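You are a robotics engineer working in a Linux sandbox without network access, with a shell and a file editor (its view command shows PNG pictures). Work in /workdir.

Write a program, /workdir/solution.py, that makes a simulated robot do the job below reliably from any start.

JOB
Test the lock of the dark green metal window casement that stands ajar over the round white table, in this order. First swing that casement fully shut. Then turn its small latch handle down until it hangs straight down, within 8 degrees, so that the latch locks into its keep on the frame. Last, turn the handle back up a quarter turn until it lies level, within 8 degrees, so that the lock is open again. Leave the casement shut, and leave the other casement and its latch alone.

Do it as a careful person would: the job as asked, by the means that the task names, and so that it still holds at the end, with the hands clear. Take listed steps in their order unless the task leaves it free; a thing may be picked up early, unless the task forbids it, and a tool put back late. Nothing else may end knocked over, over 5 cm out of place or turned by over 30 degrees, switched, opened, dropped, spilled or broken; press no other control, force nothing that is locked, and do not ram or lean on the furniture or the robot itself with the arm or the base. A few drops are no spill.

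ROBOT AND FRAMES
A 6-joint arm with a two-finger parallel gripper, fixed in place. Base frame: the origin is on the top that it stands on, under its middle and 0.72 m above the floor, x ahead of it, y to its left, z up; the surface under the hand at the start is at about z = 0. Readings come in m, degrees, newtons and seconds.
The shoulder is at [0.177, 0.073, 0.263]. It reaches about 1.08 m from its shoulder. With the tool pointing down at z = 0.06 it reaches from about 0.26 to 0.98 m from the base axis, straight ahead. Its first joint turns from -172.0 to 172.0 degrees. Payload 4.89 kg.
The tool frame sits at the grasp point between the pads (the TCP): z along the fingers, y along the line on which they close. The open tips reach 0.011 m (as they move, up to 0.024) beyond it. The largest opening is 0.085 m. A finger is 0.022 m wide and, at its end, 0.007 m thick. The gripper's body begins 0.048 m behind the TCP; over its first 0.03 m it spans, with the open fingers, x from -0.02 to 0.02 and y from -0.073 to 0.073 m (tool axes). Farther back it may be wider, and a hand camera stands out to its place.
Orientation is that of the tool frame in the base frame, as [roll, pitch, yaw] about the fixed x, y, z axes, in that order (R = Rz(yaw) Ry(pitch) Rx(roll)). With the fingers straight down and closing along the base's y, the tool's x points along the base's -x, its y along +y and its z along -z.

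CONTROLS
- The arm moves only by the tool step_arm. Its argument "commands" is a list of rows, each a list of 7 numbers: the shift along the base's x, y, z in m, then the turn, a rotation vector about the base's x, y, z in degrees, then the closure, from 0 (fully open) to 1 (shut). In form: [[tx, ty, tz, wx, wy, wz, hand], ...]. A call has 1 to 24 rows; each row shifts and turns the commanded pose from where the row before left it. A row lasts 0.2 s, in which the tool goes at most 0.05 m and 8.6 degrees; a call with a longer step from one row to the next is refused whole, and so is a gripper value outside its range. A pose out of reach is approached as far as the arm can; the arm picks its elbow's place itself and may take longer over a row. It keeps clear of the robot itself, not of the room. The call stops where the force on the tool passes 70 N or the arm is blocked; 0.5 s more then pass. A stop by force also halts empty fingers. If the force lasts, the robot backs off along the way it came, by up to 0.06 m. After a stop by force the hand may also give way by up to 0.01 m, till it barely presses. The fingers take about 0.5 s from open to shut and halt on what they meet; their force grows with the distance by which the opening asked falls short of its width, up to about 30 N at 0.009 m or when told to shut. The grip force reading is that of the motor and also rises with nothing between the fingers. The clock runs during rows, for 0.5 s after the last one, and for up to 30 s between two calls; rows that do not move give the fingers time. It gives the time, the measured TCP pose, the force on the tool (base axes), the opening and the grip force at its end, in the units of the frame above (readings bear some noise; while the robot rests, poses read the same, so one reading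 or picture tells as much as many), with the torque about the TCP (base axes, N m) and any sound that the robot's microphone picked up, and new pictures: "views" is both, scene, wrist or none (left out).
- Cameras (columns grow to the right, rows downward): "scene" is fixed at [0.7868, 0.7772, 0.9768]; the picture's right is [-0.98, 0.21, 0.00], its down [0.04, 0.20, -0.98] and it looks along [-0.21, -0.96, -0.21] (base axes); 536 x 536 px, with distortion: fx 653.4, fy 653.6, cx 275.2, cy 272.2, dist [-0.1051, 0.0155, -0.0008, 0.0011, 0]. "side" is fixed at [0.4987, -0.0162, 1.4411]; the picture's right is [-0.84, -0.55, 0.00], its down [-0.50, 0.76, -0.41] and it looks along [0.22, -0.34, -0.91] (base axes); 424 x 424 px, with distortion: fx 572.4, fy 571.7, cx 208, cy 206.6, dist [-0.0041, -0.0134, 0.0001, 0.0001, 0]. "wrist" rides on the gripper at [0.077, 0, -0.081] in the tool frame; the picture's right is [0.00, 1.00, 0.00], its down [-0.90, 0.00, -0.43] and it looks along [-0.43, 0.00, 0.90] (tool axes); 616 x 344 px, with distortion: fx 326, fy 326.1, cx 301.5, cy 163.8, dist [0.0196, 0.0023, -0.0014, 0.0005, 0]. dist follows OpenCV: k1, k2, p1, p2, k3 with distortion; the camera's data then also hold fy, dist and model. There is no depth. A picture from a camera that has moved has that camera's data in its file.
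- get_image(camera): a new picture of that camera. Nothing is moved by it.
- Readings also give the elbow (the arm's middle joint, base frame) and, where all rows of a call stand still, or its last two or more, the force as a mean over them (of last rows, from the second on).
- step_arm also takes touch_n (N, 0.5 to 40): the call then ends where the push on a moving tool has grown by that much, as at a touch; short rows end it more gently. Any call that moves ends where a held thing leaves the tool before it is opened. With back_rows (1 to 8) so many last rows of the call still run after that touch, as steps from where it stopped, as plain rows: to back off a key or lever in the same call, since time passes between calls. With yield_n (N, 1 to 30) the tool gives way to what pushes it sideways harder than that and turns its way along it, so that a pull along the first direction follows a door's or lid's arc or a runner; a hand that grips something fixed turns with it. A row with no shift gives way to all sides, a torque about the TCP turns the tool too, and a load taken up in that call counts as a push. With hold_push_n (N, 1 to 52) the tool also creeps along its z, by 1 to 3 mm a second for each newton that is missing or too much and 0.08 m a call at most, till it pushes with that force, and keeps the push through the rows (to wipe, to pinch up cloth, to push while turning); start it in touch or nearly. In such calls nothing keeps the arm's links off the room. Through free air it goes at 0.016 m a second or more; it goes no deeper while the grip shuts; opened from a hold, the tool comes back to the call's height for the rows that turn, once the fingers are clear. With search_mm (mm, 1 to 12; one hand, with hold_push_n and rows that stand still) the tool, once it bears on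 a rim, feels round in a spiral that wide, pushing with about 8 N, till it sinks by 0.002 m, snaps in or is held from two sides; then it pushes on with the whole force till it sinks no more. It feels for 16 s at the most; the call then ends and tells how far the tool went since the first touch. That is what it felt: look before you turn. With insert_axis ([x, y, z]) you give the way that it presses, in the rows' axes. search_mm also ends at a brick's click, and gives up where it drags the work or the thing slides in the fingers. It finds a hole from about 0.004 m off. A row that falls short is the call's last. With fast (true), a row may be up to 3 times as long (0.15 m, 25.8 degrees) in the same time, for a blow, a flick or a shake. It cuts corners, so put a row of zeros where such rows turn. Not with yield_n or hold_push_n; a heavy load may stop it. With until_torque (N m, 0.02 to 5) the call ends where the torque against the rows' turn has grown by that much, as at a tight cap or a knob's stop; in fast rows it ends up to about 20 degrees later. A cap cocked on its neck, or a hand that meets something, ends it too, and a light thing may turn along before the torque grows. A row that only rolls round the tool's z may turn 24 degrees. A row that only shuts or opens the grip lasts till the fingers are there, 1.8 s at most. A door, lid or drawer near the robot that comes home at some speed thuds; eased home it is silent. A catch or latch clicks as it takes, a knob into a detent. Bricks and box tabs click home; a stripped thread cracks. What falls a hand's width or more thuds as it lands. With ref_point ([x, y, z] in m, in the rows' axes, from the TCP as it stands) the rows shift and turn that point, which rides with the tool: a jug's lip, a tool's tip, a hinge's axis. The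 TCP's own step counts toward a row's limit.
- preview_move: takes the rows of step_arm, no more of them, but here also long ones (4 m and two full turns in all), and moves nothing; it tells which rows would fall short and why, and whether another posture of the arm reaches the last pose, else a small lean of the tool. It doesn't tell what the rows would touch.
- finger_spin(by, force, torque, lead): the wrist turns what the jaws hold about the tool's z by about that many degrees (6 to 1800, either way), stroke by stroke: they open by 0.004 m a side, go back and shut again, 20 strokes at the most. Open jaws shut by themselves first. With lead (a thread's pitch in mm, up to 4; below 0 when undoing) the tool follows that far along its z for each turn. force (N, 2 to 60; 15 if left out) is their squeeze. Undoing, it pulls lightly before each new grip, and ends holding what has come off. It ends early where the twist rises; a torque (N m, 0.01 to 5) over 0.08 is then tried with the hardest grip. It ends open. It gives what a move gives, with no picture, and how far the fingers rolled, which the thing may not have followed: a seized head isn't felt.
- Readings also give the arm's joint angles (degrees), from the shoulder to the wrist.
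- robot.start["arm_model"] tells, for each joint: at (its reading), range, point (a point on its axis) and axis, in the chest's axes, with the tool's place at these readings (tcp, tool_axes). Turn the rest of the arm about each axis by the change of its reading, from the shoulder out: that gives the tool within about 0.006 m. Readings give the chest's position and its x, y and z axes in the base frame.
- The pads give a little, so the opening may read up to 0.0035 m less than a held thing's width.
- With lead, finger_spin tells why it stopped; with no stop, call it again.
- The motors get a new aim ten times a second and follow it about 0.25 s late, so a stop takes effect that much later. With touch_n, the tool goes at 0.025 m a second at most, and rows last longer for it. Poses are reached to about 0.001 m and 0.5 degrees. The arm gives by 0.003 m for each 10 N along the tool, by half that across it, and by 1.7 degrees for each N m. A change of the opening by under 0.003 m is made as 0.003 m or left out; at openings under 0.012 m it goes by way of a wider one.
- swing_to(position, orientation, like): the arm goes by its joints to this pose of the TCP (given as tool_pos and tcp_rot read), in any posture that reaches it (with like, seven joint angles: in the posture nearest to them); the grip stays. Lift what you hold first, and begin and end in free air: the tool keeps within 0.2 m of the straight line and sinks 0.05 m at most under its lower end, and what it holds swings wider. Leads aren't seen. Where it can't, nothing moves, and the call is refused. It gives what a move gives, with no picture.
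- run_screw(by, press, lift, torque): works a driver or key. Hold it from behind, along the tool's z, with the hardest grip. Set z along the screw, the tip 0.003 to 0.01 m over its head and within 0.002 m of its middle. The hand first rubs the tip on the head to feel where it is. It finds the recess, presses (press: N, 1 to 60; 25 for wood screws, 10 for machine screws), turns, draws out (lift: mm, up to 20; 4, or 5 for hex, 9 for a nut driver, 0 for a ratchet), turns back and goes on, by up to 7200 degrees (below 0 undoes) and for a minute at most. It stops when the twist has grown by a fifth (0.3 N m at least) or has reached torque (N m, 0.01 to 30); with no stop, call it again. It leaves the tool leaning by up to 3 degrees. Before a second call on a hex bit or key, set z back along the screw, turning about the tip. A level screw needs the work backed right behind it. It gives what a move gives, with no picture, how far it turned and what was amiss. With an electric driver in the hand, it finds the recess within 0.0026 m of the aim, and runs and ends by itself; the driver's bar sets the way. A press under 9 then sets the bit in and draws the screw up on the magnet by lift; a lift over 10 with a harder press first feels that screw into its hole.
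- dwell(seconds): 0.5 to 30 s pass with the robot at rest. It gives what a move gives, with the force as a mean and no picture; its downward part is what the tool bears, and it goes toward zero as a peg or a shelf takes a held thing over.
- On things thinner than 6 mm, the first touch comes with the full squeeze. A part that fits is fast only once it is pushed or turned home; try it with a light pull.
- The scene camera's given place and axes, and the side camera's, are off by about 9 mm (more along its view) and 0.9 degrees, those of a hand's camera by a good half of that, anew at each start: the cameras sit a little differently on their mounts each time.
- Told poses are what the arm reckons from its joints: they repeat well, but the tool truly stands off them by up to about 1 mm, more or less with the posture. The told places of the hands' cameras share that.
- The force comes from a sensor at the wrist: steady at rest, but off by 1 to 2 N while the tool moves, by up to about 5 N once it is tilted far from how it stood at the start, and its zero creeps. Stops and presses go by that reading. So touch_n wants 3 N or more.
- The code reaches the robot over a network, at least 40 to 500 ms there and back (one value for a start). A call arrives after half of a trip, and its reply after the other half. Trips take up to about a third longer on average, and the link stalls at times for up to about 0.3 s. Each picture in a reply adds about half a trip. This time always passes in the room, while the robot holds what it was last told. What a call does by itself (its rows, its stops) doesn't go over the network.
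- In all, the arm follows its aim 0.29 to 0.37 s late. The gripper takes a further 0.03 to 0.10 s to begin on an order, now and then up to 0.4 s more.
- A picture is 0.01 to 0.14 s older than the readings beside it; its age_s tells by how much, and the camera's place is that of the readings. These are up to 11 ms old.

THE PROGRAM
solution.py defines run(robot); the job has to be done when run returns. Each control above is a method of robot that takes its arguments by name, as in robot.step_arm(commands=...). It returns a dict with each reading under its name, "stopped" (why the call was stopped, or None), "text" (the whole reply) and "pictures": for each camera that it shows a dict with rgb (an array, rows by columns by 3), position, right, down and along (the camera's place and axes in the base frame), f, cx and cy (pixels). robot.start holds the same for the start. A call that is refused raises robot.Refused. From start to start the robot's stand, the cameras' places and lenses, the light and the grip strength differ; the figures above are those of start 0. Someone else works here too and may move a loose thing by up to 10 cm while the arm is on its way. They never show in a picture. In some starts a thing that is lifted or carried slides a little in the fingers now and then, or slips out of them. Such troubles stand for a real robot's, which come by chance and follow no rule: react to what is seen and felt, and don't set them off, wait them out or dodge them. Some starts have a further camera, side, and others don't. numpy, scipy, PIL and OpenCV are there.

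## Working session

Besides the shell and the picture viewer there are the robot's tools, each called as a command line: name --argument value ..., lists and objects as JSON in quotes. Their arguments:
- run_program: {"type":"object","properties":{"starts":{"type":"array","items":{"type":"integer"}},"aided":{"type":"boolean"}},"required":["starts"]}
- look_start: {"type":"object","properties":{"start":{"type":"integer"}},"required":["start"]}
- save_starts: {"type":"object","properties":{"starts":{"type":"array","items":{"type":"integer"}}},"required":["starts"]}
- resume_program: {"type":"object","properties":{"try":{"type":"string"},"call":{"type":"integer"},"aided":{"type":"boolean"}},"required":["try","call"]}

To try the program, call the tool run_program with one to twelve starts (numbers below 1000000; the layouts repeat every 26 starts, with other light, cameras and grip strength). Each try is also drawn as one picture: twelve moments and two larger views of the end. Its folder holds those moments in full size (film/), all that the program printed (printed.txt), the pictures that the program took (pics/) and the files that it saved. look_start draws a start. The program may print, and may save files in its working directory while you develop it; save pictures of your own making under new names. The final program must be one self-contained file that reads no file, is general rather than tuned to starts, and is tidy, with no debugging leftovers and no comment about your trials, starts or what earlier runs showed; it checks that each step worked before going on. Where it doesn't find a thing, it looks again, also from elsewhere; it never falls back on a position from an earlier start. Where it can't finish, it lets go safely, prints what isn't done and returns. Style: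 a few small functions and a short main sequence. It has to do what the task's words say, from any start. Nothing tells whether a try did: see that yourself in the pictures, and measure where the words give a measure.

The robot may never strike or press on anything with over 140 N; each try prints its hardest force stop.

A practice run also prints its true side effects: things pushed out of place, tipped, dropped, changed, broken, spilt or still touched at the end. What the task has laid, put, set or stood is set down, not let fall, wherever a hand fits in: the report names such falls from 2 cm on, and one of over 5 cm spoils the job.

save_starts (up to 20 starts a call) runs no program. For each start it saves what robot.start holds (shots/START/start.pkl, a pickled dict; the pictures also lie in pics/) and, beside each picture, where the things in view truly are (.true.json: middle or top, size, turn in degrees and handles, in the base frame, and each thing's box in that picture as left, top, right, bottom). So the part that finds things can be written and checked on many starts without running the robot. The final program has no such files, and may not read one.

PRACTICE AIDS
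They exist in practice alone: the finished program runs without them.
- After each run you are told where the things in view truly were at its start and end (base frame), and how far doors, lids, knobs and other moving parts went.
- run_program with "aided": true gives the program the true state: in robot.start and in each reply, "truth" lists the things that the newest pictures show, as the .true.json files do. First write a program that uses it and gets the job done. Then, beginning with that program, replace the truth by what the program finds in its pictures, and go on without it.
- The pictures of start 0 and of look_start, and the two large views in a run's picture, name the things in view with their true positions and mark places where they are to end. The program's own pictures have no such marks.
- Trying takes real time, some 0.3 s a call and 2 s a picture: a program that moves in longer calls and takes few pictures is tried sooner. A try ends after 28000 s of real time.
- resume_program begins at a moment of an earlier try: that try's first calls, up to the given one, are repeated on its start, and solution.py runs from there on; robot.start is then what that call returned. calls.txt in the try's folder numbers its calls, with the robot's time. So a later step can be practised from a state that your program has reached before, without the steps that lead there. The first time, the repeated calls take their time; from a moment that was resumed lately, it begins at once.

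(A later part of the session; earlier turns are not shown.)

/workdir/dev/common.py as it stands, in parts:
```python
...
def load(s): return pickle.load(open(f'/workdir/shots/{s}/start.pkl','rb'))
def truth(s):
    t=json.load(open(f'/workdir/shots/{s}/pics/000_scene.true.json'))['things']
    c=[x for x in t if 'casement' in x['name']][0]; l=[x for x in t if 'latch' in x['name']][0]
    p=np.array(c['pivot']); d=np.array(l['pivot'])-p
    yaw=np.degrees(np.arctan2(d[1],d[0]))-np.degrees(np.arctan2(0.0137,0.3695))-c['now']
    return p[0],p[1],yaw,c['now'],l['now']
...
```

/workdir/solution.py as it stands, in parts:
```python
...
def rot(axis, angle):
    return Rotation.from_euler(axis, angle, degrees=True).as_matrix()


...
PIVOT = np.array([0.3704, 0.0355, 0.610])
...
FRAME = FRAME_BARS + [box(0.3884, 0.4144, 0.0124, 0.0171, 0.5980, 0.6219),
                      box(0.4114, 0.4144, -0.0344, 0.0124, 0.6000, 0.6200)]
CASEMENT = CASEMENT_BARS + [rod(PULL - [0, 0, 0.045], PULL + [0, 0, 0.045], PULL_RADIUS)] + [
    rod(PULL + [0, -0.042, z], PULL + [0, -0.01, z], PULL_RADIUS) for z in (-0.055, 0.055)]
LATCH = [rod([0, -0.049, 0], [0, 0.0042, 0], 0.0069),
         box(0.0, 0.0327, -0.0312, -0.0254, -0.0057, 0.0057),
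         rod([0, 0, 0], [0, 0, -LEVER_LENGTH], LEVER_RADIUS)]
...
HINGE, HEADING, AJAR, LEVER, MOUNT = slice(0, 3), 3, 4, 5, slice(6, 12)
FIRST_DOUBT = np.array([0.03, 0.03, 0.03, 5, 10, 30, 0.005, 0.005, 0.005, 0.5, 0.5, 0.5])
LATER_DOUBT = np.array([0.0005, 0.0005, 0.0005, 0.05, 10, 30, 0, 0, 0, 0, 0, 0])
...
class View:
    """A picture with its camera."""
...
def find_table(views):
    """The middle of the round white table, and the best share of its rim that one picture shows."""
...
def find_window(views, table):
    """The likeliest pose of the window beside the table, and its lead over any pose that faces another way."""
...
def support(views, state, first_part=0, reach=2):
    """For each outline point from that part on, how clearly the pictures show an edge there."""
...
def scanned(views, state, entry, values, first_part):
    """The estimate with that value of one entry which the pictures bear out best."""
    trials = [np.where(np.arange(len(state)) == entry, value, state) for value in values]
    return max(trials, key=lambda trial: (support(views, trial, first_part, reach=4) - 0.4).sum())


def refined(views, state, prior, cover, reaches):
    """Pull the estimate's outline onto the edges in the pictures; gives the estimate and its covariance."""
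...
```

```bash
cd /workdir/dev; cat > tf.py <<'EOF'
import sys,os,time,pickle; sys.path.insert(0,'/workdir')
from solution import *
from common import load,truth
np.set_printoptions(precision=2,suppress=True,linewidth=200)
V=lambda e:View({'pictures':{'wrist':e['pic']}},'wrist')
def show(tag,st,cov,views,t):
    piv=st[HINGE]+rot('z',st[3]+st[4])@PIVOT; pt=np.array([t[0],t[1],0])+rot('z',t[2]+t[3])@PIVOT
    print(tag,'pivot err mm',1000*rot('z',-t[2])@(piv-pt),'hinge',1000*(st[:3]-[t[0],t[1],0]),'head %.2f ajar %.2f lever %.2f'%(st[3]-t[2],st[4],st[5]),'mount',1000*st[6:9],st[9:],'sup %.2f'%support(views,st).mean(),'lev %.2f n%d'%(support(views,st,len(FRAME+CASEMENT+LATCH)-1).mean(),len(support(views,st,len(FRAME+CASEMENT+LATCH)-1))))
for run,s,far,looks in (('003_start0',0,[0,1,4],[([23,25,27],0,60)]),('006_start2',2,[0,1,2],[([5,6,7],0,60),([19,20,21],0,0),([-3,-2,-1],0,90)])):
    L=pickle.load(open(f'../runs/{run}/log.pkl','rb')); d=load(s); t=list(truth(s)); t[2]=round(t[2])
    views=[View(d,k) for k in ('scene','wrist')]; tab,_=find_table(views)
    st,lead=find_window(views+[V(L[far[0]])],tab); print('coarse',st[:5]-[t[0],t[1],0,t[2],t[3]],lead)
    views=[V(L[i]) for i in far]; t0=time.time(); st0=st
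    st,cov=refined(views,st,st,np.diag(FIRST_DOUBT**2),(14,14,8,4,2)); print(time.time()-t0); show('far',st,cov,views,t)
    rng=np.random.default_rng(0)
    for k in range(8):
        p=st0.copy(); p[:5]=st[:5]+rng.normal(size=5)*[.015,.015,.005,3,3]; c=p[:3]+rot('z',p[3])@PIVOT
        q,cv=refined(views,p,p,np.diag(FIRST_DOUBT**2),(14,14,8,4,2)); print('   ',(p-st)[:5]*[1000,1000,1000,1,1],(q-st)[:5]*[1000,1000,1000,1,1],'%.2f'%support(views,q).mean())
    for idx,a,l in looks:
        t[3]=a; views=[V(L[i]) for i in idx]; print([L[i]['tag'] for i in idx]); t0=time.time()
        st=scanned(views,st,AJAR,np.arange(0,30,1.),len(FRAME))
        st=scanned(views,st,LEVER,np.arange(0,91,3.),len(FRAME+CASEMENT+LATCH)-1); print(st[4:6],time.time()-t0)
        st,cov=refined(views,st,st,cov+np.diag(LATER_DOUBT**2),(8,4,2,2)); show('near',st,cov,views,t)
EOF
OMP_NUM_THREADS=1 python3 tf.py
```

```text
coarse [0.  0.  0.  0.  0.2] 0.8877106302118913
0.2687513828277588
far pivot err mm [0.34 0.17 0.64] hinge [ 0.47 -0.1   0.64] head 0.03 ajar 19.82 lever 60.32 mount [ 1.62 -0.33  4.52] [-0.27 -0.24  0.28] sup 0.88 lev 0.85 n94
    [ 1.89 -1.98  3.2   0.31 -1.61] [-0.   -0.02 -0.    0.    0.  ] 0.88
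    [ 5.42 19.56  4.74 -2.11 -3.8 ] [ 0.    0.09  0.01 -0.01 -0.01] 0.88
    [ -9.35   0.62 -11.63  -0.66  -3.74] [-0.    0.01 -0.01 -0.   -0.  ] 0.88
    [-10.98  -8.16  -1.58   1.23   3.13] [-0.01 -0.04  0.    0.01  0.  ] 0.88
    [-1.93 20.5  -3.33  1.05  2.71] [0.05 0.   0.02 0.   0.02] 0.87
    [  1.41 -11.15  -4.61  -1.37   0.66] [-0.   -0.05 -0.01  0.    0.  ] 0.88
    [-15.14  -3.14  -0.8    1.62   0.64] [-0.   -0.04 -0.    0.    0.  ] 0.88
    [ 5.33 -9.81 -0.65  2.35  4.48] [-0.   -0.06  0.01  0.01  0.  ] 0.88
['((0.35, 0.03, 0.61), 0.2, 0, 0, 0)', '((0.35, 0.03, 0.61), 0.2, 10, 30, 60)', '((0.35, 0.03, 0.61), 0.2, 0, 0, -60)']
[ 0. 60.] 1.311563491821289
near pivot err mm [-0.06 -0.3   0.93] hinge [-0.05 -0.43  0.93] head 0.03 ajar -0.01 lever 59.91 mount [ 1.5  -0.03  4.75] [-0.26 -0.23  0.28] sup 0.98 lev 0.98 n157
coarse [-0.02  0.02  0.    0.   -2.3 ] 0.8048947979036063
0.2113041877746582
far pivot err mm [-0.57  1.81  1.97] hinge [-0.1   0.31  1.97] head 0.25 ajar 19.81 lever 55.07 mount [-1.08  3.48  8.07] [-0.27 -0.78  0.34] sup 0.88 lev 0.42 n91
    [ 1.89 -1.98  3.2   0.31 -1.61] [-0.27  0.31  0.03 -0.03 -0.05] 0.91
    [ 5.42 19.56  4.74 -2.11 -3.8 ] [-0.32  0.35  0.03 -0.04 -0.05] 0.91
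    [ -9.35   0.62 -11.63  -0.66  -3.74] [-0.32  0.34  0.03 -0.04 -0.05] 0.91
    [-10.98  -8.16  -1.58   1.23   3.13] [-0.27  0.31  0.03 -0.03 -0.04] 0.91
    [-1.93 20.5  -3.33  1.05  2.71] [-0.33  0.3   0.04 -0.04 -0.07] 0.87
    [  1.41 -11.15  -4.61  -1.37   0.66] [-0.25  0.3   0.03 -0.03 -0.04] 0.91
    [-15.14  -3.14  -0.8    1.62   0.64] [-0.31  0.33  0.03 -0.04 -0.05] 0.91
    [ 5.33 -9.81 -0.65  2.35  4.48] [-0.2   0.26  0.03 -0.03 -0.04] 0.91
['((0.35, 0.03, 0.61), 0.2, -5, 0, 0)', '((0.35, 0.03, 0.61), 0.2, 0, 0, -60)', '((0.35, 0.03, 0.61), 0.22, 15, 15, 60)']
[ 1. 60.] 1.0591208934783936
near pivot err mm [-0.1   1.85  2.38] hinge [-0.21  0.27  2.38] head 0.22 ajar 0.01 lever 59.82 mount [-1.46  3.22  8.11] [-0.29 -0.74  0.33] sup 0.97 lev 0.97 n155
['((0.36, 0.03, 0.58), 0.22, 20, 15, 60)', '((0.36, 0.03, 0.58), 0.22, 20, 0, 0)', '((0.36, 0.03, 0.58), 0.22, -5, 0, 0)']
[1. 0.] 1.1437926292419434
near pivot err mm [0.1  1.15 2.55] hinge [0.22 0.09 2.55] head 0.21 ajar -0.02 lever -0.15 mount [-1.49  3.07  8.72] [-0.31 -0.73  0.34] sup 0.95 lev 1.00 n26
['((0.36, 0.03, 0.58), 0.22, 20, 15, 60)', '((0.36, 0.03, 0.58), 0.22, 20, 0, 0)', '((0.36, 0.03, 0.58), 0.22, -5, 0, 0)']
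[ 0. 87.] 1.2380683422088623
near pivot err mm [-0.03  1.46  2.64] hinge [ 0.26 -0.06  2.64] head 0.22 ajar 0.04 lever 89.83 mount [-1.49  3.02  8.93] [-0.32 -0.72  0.34] sup 0.94 lev 1.00 n26
```

```bash
cd /workdir; ls; ls dev runs; cat solution.py
```

```text
dev
pics
runs
shots
solution.py
start0
dev:
a.txt
b.txt
base.py
build.py
coarse.py
col.py
common.py
dims.json
eng.py
ex1.py
ex2.py
rect.py
t1.py
t2.py
t3.py
tab.py
tc.py
tf.py

runs:
003_start0
006_start2
"""Shut the ajar window casement, lock its latch and unlock it again.

The window's frame of reference has its origin on the casement's hinge line, level with
the table top: x along the wall towards the free edge, y into the room, z up.
Lengths are in metres, angles in degrees.
"""
import cv2
import numpy as np
from scipy.ndimage import map_coordinates
from scipy.spatial.transform import Rotation


class Failed(Exception):
    """A step could not be done."""


def rot(axis, angle):
    return Rotation.from_euler(axis, angle, degrees=True).as_matrix()


def unit(v):
    return v / (np.linalg.norm(v, axis=-1, keepdims=True) + 1e-12)


def dot(a, b):
    return (a * b).sum(-1, keepdims=True)


# ---------------------------------------------------------------- shape of the window

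def box(x0, x1, y0, y1, z0, z1):
    """A prism, given as the corners of one end and then those of the other."""
    return np.array([[x, y, z] for z in (z0, z1) for x, y in ((x0, y0), (x1, y0), (x1, y1), (x0, y1))])


def rod(a, b, radius):
    """A round prism from a to b."""
    along = unit(np.subtract(b, a))
    side = unit(np.cross(along, [1, 0, 0]))
    turns = np.radians(np.arange(0, 360, 22.5))[:, None]
    ring = radius * (np.cos(turns) * side + np.sin(turns) * np.cross(along, side))
    return np.vstack([a + ring, b + ring])


TABLE, TABLE_RADIUS = np.array([0.367, 0.490, 0.0]), 0.403
PULL, PULL_RADIUS = np.array([0.3704, 0.028, 0.695]), 0.005
PIVOT = np.array([0.3704, 0.0355, 0.610])
LEVER_LENGTH, LEVER_RADIUS = 0.085, 0.0055
FRAME_BARS = [box(0.3815, 0.4154, -0.0614, -0.0344, 0.0, 1.25),
              box(0.41, 0.79, -0.0605, -0.0361, 0.2928, 0.3168),
              box(0.41, 0.79, -0.0605, -0.0361, 0.6082, 0.6317),
              box(0.41, 0.79, -0.0605, -0.0361, 0.9190, 0.9423)]
CASEMENT_BARS = [box(0.3624, 0.3784, -0.0222, -0.0134, 0.0, 1.25),
                 box(0.0, 0.3616, -0.0227, -0.0078, 0.6100, 0.6298),
                 box(0.0, 0.3616, -0.0227, -0.0078, 0.9207, 0.9398)]
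FRAME = FRAME_BARS + [box(0.3884, 0.4144, 0.0124, 0.0171, 0.5980, 0.6219),
                      box(0.4114, 0.4144, -0.0344, 0.0124, 0.6000, 0.6200)]
CASEMENT = CASEMENT_BARS + [rod(PULL - [0, 0, 0.045], PULL + [0, 0, 0.045], PULL_RADIUS)] + [
    rod(PULL + [0, -0.042, z], PULL + [0, -0.01, z], PULL_RADIUS) for z in (-0.055, 0.055)]
LATCH = [rod([0, -0.049, 0], [0, 0.0042, 0], 0.0069),
         box(0.0, 0.0327, -0.0312, -0.0254, -0.0057, 0.0057),
         rod([0, 0, 0], [0, 0, -LEVER_LENGTH], LEVER_RADIUS)]

# An estimate is one vector: the hinge's place, the wall's heading, how far the casement is ajar,
# the lever's angle (0 hanging, 90 level) and how the wrist camera sits off its told mount.
HINGE, HEADING, AJAR, LEVER, MOUNT = slice(0, 3), 3, 4, 5, slice(6, 12)
FIRST_DOUBT = np.array([0.03, 0.03, 0.03, 5, 10, 30, 0.005, 0.005, 0.005, 0.5, 0.5, 0.5])
LATER_DOUBT = np.array([0.0005, 0.0005, 0.0005, 0.05, 10, 30, 0, 0, 0, 0, 0, 0])


def placed(state):
    """The window's prisms in the base frame; the lever comes last."""
    wall, leaf = rot("z", state[HEADING]), rot("z", state[HEADING] + state[AJAR])
    lever = rot("y", state[LEVER])
    moving = CASEMENT + [part @ lever.T + PIVOT for part in LATCH]
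    return [part @ wall.T + state[HINGE] for part in FRAME] + [part @ leaf.T + state[HINGE] for part in moving]


def faces(prism):
    """Outward normals and offsets of a prism's sides and two ends."""
    k = len(prism) // 2
    length = prism[k] - prism[0]
    normals = np.vstack([np.cross(np.roll(prism[:k], -1, 0) - prism[:k], length), -length, length])
    return normals, dot(normals, prism[[*range(k), 0, k]])[:, 0]


def outline(prism, eye):
    """Pairs of corners that bound the prism as seen from eye."""
    k = len(prism) // 2
    normals, offsets = faces(prism)
    front = normals @ eye > offsets
    return ([(i, i + k) for i in range(k) if front[i] != front[(i - 1) % k]]
            + [(i + end * k, (i + 1) % k + end * k) for i in range(k) for end in (0, 1) if front[i] != front[k + end]])


def hits(prism, eye, rays):
    """Which rays from eye meet the prism."""
    normals, offsets = faces(prism)
    slopes = rays @ normals.T + 1e-18
    ranges = (offsets - normals @ eye) / slopes
    return np.where(slopes < 0, ranges, 0).max(1) < np.where(slopes > 0, ranges, np.inf).min(1)


# ---------------------------------------------------------------- pictures

class View:
    """A picture with its camera."""

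    def __init__(self, reply, name):
        self.camera, self.on_wrist = reply["pictures"][name], name == "wrist"
        self.rgb = cv2.GaussianBlur(np.asarray(self.camera["rgb"], np.float32), (0, 0), 0.7)
        self.axes = Rotation.from_matrix(np.array([self.camera[k] for k in ("right", "down", "along")]).T)

    def pose(self, mount):
        return (self.camera["position"] + self.axes.apply(mount[:3]),
                (self.axes * Rotation.from_rotvec(mount[3:], degrees=True)).as_matrix())

    def project(self, points, mount=np.zeros(6)):
        """The pixels of base-frame points, and whether they lie in the picture and off the open fingers."""
        cam, (eye, axes) = self.camera, self.pose(mount)
        local = (points - eye) @ axes
        x, y = np.moveaxis(local[..., :2] / np.maximum(local[..., 2:], 1e-3), -1, 0)
        k1, k2, p1, p2, k3 = cam.get("dist", np.zeros(5))
        r2 = x * x + y * y
        gain = 1 + r2 * (k1 + r2 * (k2 + r2 * k3))
        col = cam["cx"] + cam["f"] * (x * gain + 2 * p1 * x * y + p2 * (r2 + 2 * x * x))
        row = cam["cy"] + cam.get("fy", cam["f"]) * (y * gain + 2 * p2 * x * y + p1 * (r2 + 2 * y * y))
        height, width = self.rgb.shape[:2]
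        seen = (local[..., 2] > 0.05) & (r2 < 1.5) & (col > 4) & (col < width - 5) & (row > 4) & (row < height - 5)
        if self.on_wrist:
            seen &= (y < 0.15) | (abs(x) < 0.31)
        return np.stack([col, row], -1), seen

    def read(self, image, pixels):
        return map_coordinates(image, [pixels[..., 1], pixels[..., 0]], order=1, mode="nearest")


# ---------------------------------------------------------------- rough search

def find_table(views):
    """The middle of the round white table, and the best share of its rim that one picture shows."""
    turns = np.radians(np.arange(0, 360, 5))
    ring = np.c_[np.cos(turns), np.sin(turns), 0 * turns]
    middles = np.mgrid[-1.4:1.4:0.02, -1.4:1.4:0.02, 0:1].reshape(3, -1).T
    shares = []
    for view in views:
        white = view.rgb.min(2) / np.percentile(view.rgb.min(2), 98)
        inner, seen_inner = view.project(middles[:, None] + (TABLE_RADIUS - 0.02) * ring)
        outer, seen_outer = view.project(middles[:, None] + (TABLE_RADIUS + 0.02) * ring)
        inner, outer = view.read(white, inner), view.read(white, outer)
        shares.append((seen_inner & seen_outer & (inner > 0.65) & (outer < 0.65 * inner)).mean(1))
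    best = np.sum(shares, 0).argmax()
    return middles[best], max(share[best] for share in shares)


def bar_maps(view, count=12):
    """For each direction in the picture, at half size: how much each place looks like a dark green bar."""
    logs = np.log(view.rgb[::2, ::2] + 8)
    cues = np.dstack([-logs[..., 2] / 0.25, (logs[..., 1] - logs[..., 0]) / 0.05])
    y, x = np.mgrid[-9:10, -9:10]
    maps = []
    for turn in np.arange(count) * np.pi / count:
        c, s, best = np.cos(turn), np.sin(turn), 0
        for half in (1, 2, 4, 6):
            kernel = np.exp(-0.5 * ((x * c + y * s) / 4.5) ** 2 - 2 * ((y * c - x * s) / half) ** 2)
            middle = cv2.filter2D(cues, -1, kernel / kernel.sum())
            flanks = [cv2.warpAffine(middle, np.array([[1, 0, -s * d], [0, 1, c * d]]), cues.shape[1::-1],
                                     borderMode=cv2.BORDER_REPLICATE) for d in (-2.2 * half, 2.2 * half)]
            best = np.maximum(best, (middle - np.maximum(*flanks)).min(2))
        maps.append(cv2.GaussianBlur(cv2.dilate(np.minimum(best, 1), np.ones((5, 5))), (0, 0), 2) - 0.2)
    return np.array(maps)


def bar_score(view, maps, bars, hinges, headings):
    """How well the picture shows these bars, for each hinge place and heading."""
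    turned, score = rot("z", headings[:, None]).transpose(0, 2, 1), 0
    for bar in bars:
        half = np.ptp(bar, axis=0) / 2
        half[half < half.max()] = 0
        line = bar.mean(0) + np.outer(np.linspace(-1, 1, int(half.max() / 0.04) + 2), half)
        pixels, seen = view.project(hinges[:, None] + line @ turned)
        seen, steps = seen[:, 1:] & seen[:, :-1], np.diff(pixels, axis=1)
        col, row = np.where(seen[..., None], (pixels[:, 1:] + pixels[:, :-1]) / 4, 0).astype(int).transpose(2, 0, 1)
        turn = np.rint(np.arctan2(steps[..., 1], steps[..., 0]) * len(maps) / np.pi).astype(int) % len(maps)
        score += np.where(seen, maps[turn, row, col] * np.linalg.norm(steps, axis=2), 0).sum(1) / view.camera["f"]
    return score


def find_window(views, table):
    """The likeliest pose of the window beside the table, and its lead over any pose that faces another way."""
    grid = np.mgrid[-0.06:0.061:0.012, -0.06:0.061:0.012, 0:1, -180:180:1.5].reshape(4, -1).T
    walls = rot("z", grid[:, 3:])
    hinges = table + grid[:, :3] - walls @ TABLE
    robot_in_room = dot(walls[:, :, 1], hinges)[:, 0] < -0.15
    hinges, headings, slack = hinges[robot_in_room], grid[robot_in_room, 3], grid[robot_in_room, :2]
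    maps = [bar_maps(view) for view in views]

    def score(bars, ajar):
        return sum(bar_score(view, m, bars, hinges, headings + ajar) for view, m in zip(views, maps))

    angles = np.arange(0, 51, 2.5)
    scores = np.array([score(CASEMENT_BARS, ajar) for ajar in angles]) + score(FRAME_BARS, 0) - 60 * (slack ** 2).sum(1)
    angle, best = np.unravel_index(scores.argmax(), scores.shape)
    others = abs((headings - headings[best] + 180) % 360 - 180) > 15
    return np.r_[hinges[best], headings[best], angles[angle], 45, np.zeros(6)], scores.max() - scores[:, others].max()


# ---------------------------------------------------------------- fine fit

def edge_samples(view, state):
    """Points of the window's outline with open background beside them: their part, the corners
    that they lie between, their share of the way, their pixels and outward normals."""
    parts, (eye, _) = placed(state), view.pose(state[MOUNT])
    corners, rows, first = np.vstack(parts), [], 0
    for index, part in enumerate(parts):
        for a, b in outline(part, eye):
            count = round(np.linalg.norm(part[b] - part[a]) / (0.008 if index < len(parts) - 1 else 0.003))
            rows += [(index, first + a, first + b, (i + 0.5) / count) for i in range(count)]
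        first += len(part)
    (index, a, b), share = np.array(rows)[:, :3].astype(int).T, np.array(rows)[:, 3:]
    along = corners[b] - corners[a]
    points = corners[a] + share * along
    rays = unit(points - eye)
    outward = unit(np.cross(rays, along))
    outward *= np.sign(dot(outward, eye - np.array([part.mean(0) for part in parts])[index]))
    pixels, ok = view.project(points, state[MOUNT])
    normals = unit(view.project(points + 1e-4 * along, state[MOUNT])[0] - pixels) @ [[0, 1], [-1, 0]]
    normals *= np.sign(dot(normals, view.project(points + 1e-4 * outward, state[MOUNT])[0] - pixels))
    for part in parts:
        for gap in (0.7, 3):
            ok[ok] = ~hits(part, eye, rays[ok] + outward[ok] * gap / view.camera["f"])
    return [column[ok] for column in (index, a, b, share, pixels, normals)]


def edge_offsets(view, pixels, normals, reach):
    """How far out along each normal the picture steps from dark to light, and how clearly (0 to 1)."""
    out, aside = np.arange(-reach - 1.5, reach + 1.6, 0.5), np.arange(-2, 3)
    spots = (pixels[:, None, None] + out[:, None, None] * normals[:, None, None]
             + aside[:, None] * (normals @ [[0, 1], [-1, 0]])[:, None, None])
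    profiles = view.read(view.rgb[..., 2], spots).mean(2)
    rises = (profiles[:, 4:] - profiles[:, :-4]) / (profiles.mean(1, keepdims=True) + 10)
    out = out[2:-2]
    peak = (rises * np.exp(-0.5 * (out / reach) ** 2))[:, 1:-1].argmax(1) + 1
    before, top, after = (rises[np.arange(len(peak)), peak + k] for k in (-1, 0, 1))
    offsets = out[peak] + np.clip(0.25 * (before - after) / np.minimum(before - 2 * top + after, -1e-6), -0.5, 0.5)
    return offsets, np.clip((top - 0.04) / 0.12, 0, 1) * (abs(offsets) < reach)


def support(views, state, first_part=0, reach=2):
    """For each outline point from that part on, how clearly the pictures show an edge there."""
    found = []
    for view in views:
        index, _, _, _, pixels, normals = edge_samples(view, state)
        found.append(edge_offsets(view, pixels, normals, reach)[1][index >= first_part])
    return np.concatenate(found)


def scanned(views, state, entry, values, first_part):
    """The estimate with that value of one entry which the pictures bear out best."""
    trials = [np.where(np.arange(len(state)) == entry, value, state) for value in values]
    return max(trials, key=lambda trial: (support(views, trial, first_part, reach=4) - 0.4).sum())


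def refined(views, state, prior, cover, reaches):
    """Pull the estimate's outline onto the edges in the pictures; gives the estimate and its covariance."""
    nudges = 1e-5 * np.eye(len(state))
    for reach in reaches:
        shapes = [(np.vstack(placed(trial)), trial[MOUNT]) for trial in state + nudges]
        rows = []
        for view in views:
            _, a, b, share, pixels, normals = edge_samples(view, state)
            moved = [view.project(c[a] + share * (c[b] - c[a]), mount)[0] - pixels for c, mount in shapes]
            rows.append((np.hstack([dot(m, normals) / 1e-5 for m in moved]), *edge_offsets(view, pixels, normals, reach)))
        slopes, offsets, clear = map(np.concatenate, zip(*rows))
        step, trust = np.zeros(len(state)), np.linalg.inv(cover)
        for width in np.geomspace(reach, reach / 4, 6):
            weighted = slopes.T * 0.2 * clear / (1 + ((slopes @ step - offsets) / width) ** 2)
            fitted = np.linalg.inv(weighted @ slopes + trust)
            step = fitted @ (weighted @ offsets + trust @ (prior - state))
        state = state + step
    return state, fitted
```

```bash
cd /workdir; cat dev/base.py; cat dev/common.py; cat dev/tc.py; cat dev/tf.py; cat dev/ex2.py
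```

```text
import pickle
import numpy as np, cv2
from scipy.spatial.transform import Rotation as Rot
np.set_printoptions(precision=4,suppress=True,linewidth=200)
def rot(ax,a): return Rot.from_euler(ax,a,degrees=True).as_matrix()
class Arm:
    def __init__(s,robot):
        s.robot=robot; s.r=robot.start; s.m=robot.start.get('arm_model'); s.hand=0.; s.log=[]
        s.chest=np.array(robot.start['chest position'])
    def pose(s): return np.array(s.r['tool_pos']),Rot.from_euler('xyz',s.r['tcp_rot'],degrees=True).as_matrix()
    def fk(s,q):
        m=s.m; R=np.eye(3); t=np.zeros(3); pts=[]; axs=[]
        for a,p,q0,qi in zip(m['axis'],m['point'],m['at'],q):
            a=np.array(a,float);p=np.array(p,float)
            pts.append(R@p+t); axs.append(R@a)
            Ri=Rot.from_rotvec(a*np.radians(qi-q0)).as_matrix()
            t=R@(p-Ri@p)+t; R=R@Ri
        return R@np.array(m['tcp'])+t+s.chest, R@np.array(m['tool_axes']).T, np.array(pts)+s.chest, np.array(axs)
    def ik(s,p,R,q):
        q=np.array(q,float)
        for i in range(200):
            p0,R0,pts,axs=s.fk(q)
            e=np.r_[p-p0,0.3*Rot.from_matrix(R@R0.T).as_rotvec()]
            if np.linalg.norm(e)<1e-5: break
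            J=np.vstack([np.cross(axs,p0-pts).T,0.3*axs.T])
            dq=J.T@np.linalg.solve(J@J.T+1e-5*np.eye(6),e)
            dq*=min(1,0.15/np.abs(dq).max())
            q+=np.degrees(dq)
        return q,np.linalg.norm(e)
    def follow(s,poses,step=0.04,turn=7,**kw):
        p,R=s.pose(); rows=[]
        for p1,R1 in poses:
            w=Rot.from_matrix(R1@R.T).as_rotvec(degrees=True)
            n=int(max(np.linalg.norm(p1-p)/step,np.linalg.norm(w)/turn))+1
            rows+=[[*((p1-p)/n),*(w/n),s.hand]]*n; p,R=p1,R1
        for i in range(0,len(rows),24):
            s.r=s.robot.step_arm(commands=[[float(v) for v in r] for r in rows[i:i+24]],**kw)
            if s.r['stopped']: print('stopped',s.r['stopped']); break
        pm,Rm=s.pose()
        print('  err',(pm-p)*1000,Rot.from_matrix(Rm@R.T).as_rotvec(degrees=True),'q',s.r['joint angles'],'F',s.r['wrist_force'],s.r['wrist_torque'],'gap',s.r['finger_gap'],'t',s.r['time'])
        return s.r['stopped']
    def joints(s,*qs):
        q=np.array(s.r['joint angles']); poses=[]
        for q1 in qs:
            n=int(np.abs(q1-q).max()/5)+1
            poses+=[s.fk(q+(q1-q)*k/n)[:2] for k in range(1,n+1)]; q=q1
        return s.follow(poses,0.049,8.5)
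    def grip(s,h):
        s.hand=h; s.r=s.robot.step_arm(commands=[[0,0,0,0,0,0,h]])
    def snap(s,tag):
        r=s.robot.get_image(camera='wrist')
        pic=r['pictures']['wrist']
        s.log.append(dict(tag=tag,pic=pic,truth=r.get('truth'),pose=s.pose()))
        pickle.dump(s.log,open('log.pkl','wb'))
        return r
def true_window(t):
    c=[x for x in t if 'casement' in x['name']][0]; l=[x for x in t if 'latch' in x['name']][0]
    p=np.array(c['pivot']); d=np.array(l['pivot'])-p
    yaw=np.degrees(np.arctan2(d[1],d[0]))-np.degrees(np.arctan2(0.0137,0.3695))-c['now']
    return p[0],p[1],yaw,c['now'],l['now']
FACE=np.array([[1,0,0],[0,0,-1],[0,1,0.]])
def view_pose(target,dist,az,el,roll):
    """camera looks at target; az>0: camera on the hinge side; el>0: camera above; roll 0: tool x=+u, 90: up"""
    C=rot('z',az)@rot('x',el)@FACE@rot('z',roll)
    Rt=C@rot('y',25.5)
    cam=np.array(target)-dist*C[:,2]
    return cam-Rt@np.array([0.077,0,-0.081]),Rt
import pickle, json, numpy as np, cv2
from scipy.spatial.transform import Rotation as Rot
np.set_printoptions(precision=4,suppress=True,linewidth=200)
def load(s): return pickle.load(open(f'/workdir/shots/{s}/start.pkl','rb'))
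def truth(s):
    t=json.load(open(f'/workdir/shots/{s}/pics/000_scene.true.json'))['things']
    c=[x for x in t if 'casement' in x['name']][0]; l=[x for x in t if 'latch' in x['name']][0]
    p=np.array(c['pivot']); d=np.array(l['pivot'])-p
    yaw=np.degrees(np.arctan2(d[1],d[0]))-np.degrees(np.arctan2(0.0137,0.3695))-c['now']
    return p[0],p[1],yaw,c['now'],l['now']
def Rz(a): return Rot.from_euler('z',a,degrees=True).as_matrix()
def fk(m,q):
    R=np.eye(3); t=np.zeros(3); pts=[]; axs=[]
    for a,p,q0,qi in zip(m['axis'],m['point'],m['at'],q):
        a=np.array(a,float);p=np.array(p,float)
        pts.append(R@p+t); axs.append(R@a)
        Ri=Rot.from_rotvec(a*np.radians(qi-q0)).as_matrix()
        t=R@(p-Ri@p)+t; R=R@Ri
    ch=np.array([0,0,0.263])
    return R@np.array(m['tcp'])+t+ch, R@np.array(m['tool_axes']).T, np.array(pts)+ch, np.array(axs)
def ik(m,p,R,q):
    q=np.array(q,float)
    for i in range(200):
        p0,R0,pts,axs=fk(m,q)
        e=np.r_[p-p0,0.3*Rot.from_matrix(R@R0.T).as_rotvec()]
        if np.linalg.norm(e)<1e-5: break
        J=np.vstack([np.cross(axs,p0-pts).T,0.3*axs.T])
        dq=J.T@np.linalg.solve(J@J.T+1e-5*np.eye(6),e)
        dq*=min(1,0.15/np.abs(dq).max())
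        q+=np.degrees(dq)
    return q,np.linalg.norm(e)
import sys,os,time; sys.path.insert(0,'/workdir')
from solution import *
from common import load,truth
names=sys.argv[1].split(',')
for s in sorted(map(int,os.listdir('/workdir/shots')))[eval(sys.argv[2])]:
    d=load(s); t=truth(s); t0=time.time()
    views=[View(d,k) for k in d['pictures'] if k in names]
    tab,share=find_table(views); te=tab-(rot('z',t[2])@TABLE+[t[0],t[1],0]); t1=time.time()
    st,lead=find_window(views,tab)
    e=st[[0,1,3,4]]-t[:4]
    print(s,te[:2].round(3),round(share,2),np.round(e,3),round(lead,2),'BAD' if np.hypot(*e[:2])>.06 or abs(e[2])>8 else '',round(t1-t0,1),round(time.time()-t1,1),flush=True)
import sys,os,time,pickle; sys.path.insert(0,'/workdir')
from solution import *
from common import load,truth
np.set_printoptions(precision=2,suppress=True,linewidth=200)
V=lambda e:View({'pictures':{'wrist':e['pic']}},'wrist')
def show(tag,st,cov,views,t):
    piv=st[HINGE]+rot('z',st[3]+st[4])@PIVOT; pt=np.array([t[0],t[1],0])+rot('z',t[2]+t[3])@PIVOT
    print(tag,'pivot err mm',1000*rot('z',-t[2])@(piv-pt),'hinge',1000*(st[:3]-[t[0],t[1],0]),'head %.2f ajar %.2f lever %.2f'%(st[3]-t[2],st[4],st[5]),'mount',1000*st[6:9],st[9:],'sup %.2f'%support(views,st).mean(),'lev %.2f n%d'%(support(views,st,len(FRAME+CASEMENT+LATCH)-1).mean(),len(support(views,st,len(FRAME+CASEMENT+LATCH)-1))))
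for run,s,far,looks in (('003_start0',0,[0,1,4],[([23,25,27],0,60)]),('006_start2',2,[0,1,2],[([5,6,7],0,60),([19,20,21],0,0),([-3,-2,-1],0,90)])):
    L=pickle.load(open(f'../runs/{run}/log.pkl','rb')); d=load(s); t=list(truth(s)); t[2]=round(t[2])
    views=[View(d,k) for k in ('scene','wrist')]; tab,_=find_table(views)
    st,lead=find_window(views+[V(L[far[0]])],tab); print('coarse',st[:5]-[t[0],t[1],0,t[2],t[3]],lead)
    views=[V(L[i]) for i in far]; t0=time.time(); st0=st
    st,cov=refined(views,st,st,np.diag(FIRST_DOUBT**2),(14,14,8,4,2)); print(time.time()-t0); show('far',st,cov,views,t)
    rng=np.random.default_rng(0)
    for k in range(8):
        p=st0.copy(); p[:5]=st[:5]+rng.normal(size=5)*[.015,.015,.005,3,3]; c=p[:3]+rot('z',p[3])@PIVOT
        q,cv=refined(views,p,p,np.diag(FIRST_DOUBT**2),(14,14,8,4,2)); print('   ',(p-st)[:5]*[1000,1000,1000,1,1],(q-st)[:5]*[1000,1000,1000,1,1],'%.2f'%support(views,q).mean())
    for idx,a,l in looks:
        t[3]=a; views=[V(L[i]) for i in idx]; print([L[i]['tag'] for i in idx]); t0=time.time()
        st=scanned(views,st,AJAR,np.arange(0,30,1.),len(FRAME))
        st=scanned(views,st,LEVER,np.arange(0,91,3.),len(FRAME+CASEMENT+LATCH)-1); print(st[4:6],time.time()-t0)
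        st,cov=refined(views,st,st,cov+np.diag(LATER_DOUBT**2),(8,4,2,2)); show('near',st,cov,views,t)

def run(robot):
    a=Arm(robot); x,y,yaw,ang,lev=true_window(robot.start['truth']); R=rot('z',yaw); o=np.array([x,y,0])
    W=lambda p,Rt:(R@p+o,R@Rt)
    def goto(p,Rt):
        q,e=a.ik(*W(p,Rt),a.r['joint angles']); print('goto',p,q.round(0),round(e,4)); a.joints(q)
    def tr(tag):
        r=a.snap(tag); print(tag,[(k['name'],k['now']) for k in r['truth']],'F',R.T@a.r['wrist_force'],'T',R.T@a.r['wrist_torque'],a.r['gripper_force'],[l for l in a.r['text'].split('\n') if 'sound' in l or 'click' in l],[k for k in a.r if k not in robot.start])
    p,Rt=view_pose((0.3,0.05,0.65),0.5,30,0,0)
    q,e=a.ik(*W(p,Rt),[yaw,20,0,80,170,130,90]); print(q,e)
    q0=np.array(robot.start['joint angles']); q1=q0.copy(); q1[0]=q[0]+10; q1[6]=q[6]/2
    a.joints(q1,q); a.snap('far0')
    for v in [((0.33,0.05,0.62),0.45,15,15,-30),((0.33,0.05,0.62),0.4,25,10,60)]:
        goto(*view_pose(*v)); a.snap(str(v))
    def on(ang,p,Rt=FACE): return rot('z',ang)@np.array(p),rot('z',ang)@Rt
    T=FACE@rot('y',15)
    a.hand=1.
    goto(*on(ang,(0.3704,0.12,0.695),T))
    a.follow([W(*on(ang,(0.3704,0.07,0.695),T))],step=0.02)
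    a.follow([W(*on(t,(0.3704,0.057,0.695),T)) for t in np.arange(ang,-2,-1)],step=0.01,touch_n=10); print(a.r['text']); tr('pushed')
    a.follow([W(*on(0,(0.3704,0.14,0.695),T))],step=0.02); tr('after')
    a.hand=0.
    for v in [((0.35,0.03,0.61),0.2,-5,0,0),((0.35,0.03,0.61),0.2,0,0,-60),((0.35,0.03,0.61),0.22,15,15,60)]:
        goto(*view_pose(*v)); a.snap(str(v))
    def grip(lev,back=0.,dn=0.):
        L=rot('y',lev); G=L@FACE@rot('z',90)@rot('y',10)@rot('x',12)
        return np.array([0.3704,0.0355+dn,0.6108])+L@[0,0,-0.057]-G[:,2]*(0.005+back),G
    for l0,l1,stops in ((60,0,(40,20,10,3,0,-2)),(0,90,(10,30,60,80,87,90,92))):
        a.hand=0.5; goto(*grip(l0,0.07)); tr('pre')
        a.follow([W(*grip(l0))],step=0.01,touch_n=6); tr('in')
        a.grip(1.); tr('gripped'); print('gap',a.r['finger_gap'])
        l=l0
        for s in stops:
            st=a.follow([W(*grip(t,0,-0.0005)) for t in np.linspace(l,s,int(abs(l-s)/3)+2)[1:]],touch_n=15); tr(f'turn{s}'); l=s
            if st: break
        a.grip(0.5); tr('released')
        a.follow([W(*grip(l1,0.07))],step=0.02); tr('back'); a.hand=0.
        for v in [((0.36,0.03,0.58),0.22,20,15,60),((0.36,0.03,0.58),0.22,20,0,0),((0.36,0.03,0.58),0.22,-5,0,0)]:
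            goto(*view_pose(*v)); tr(str(v))
    print(robot.preview_move(commands=[[0,0,0,0,0,-30,0]])['text'])
```

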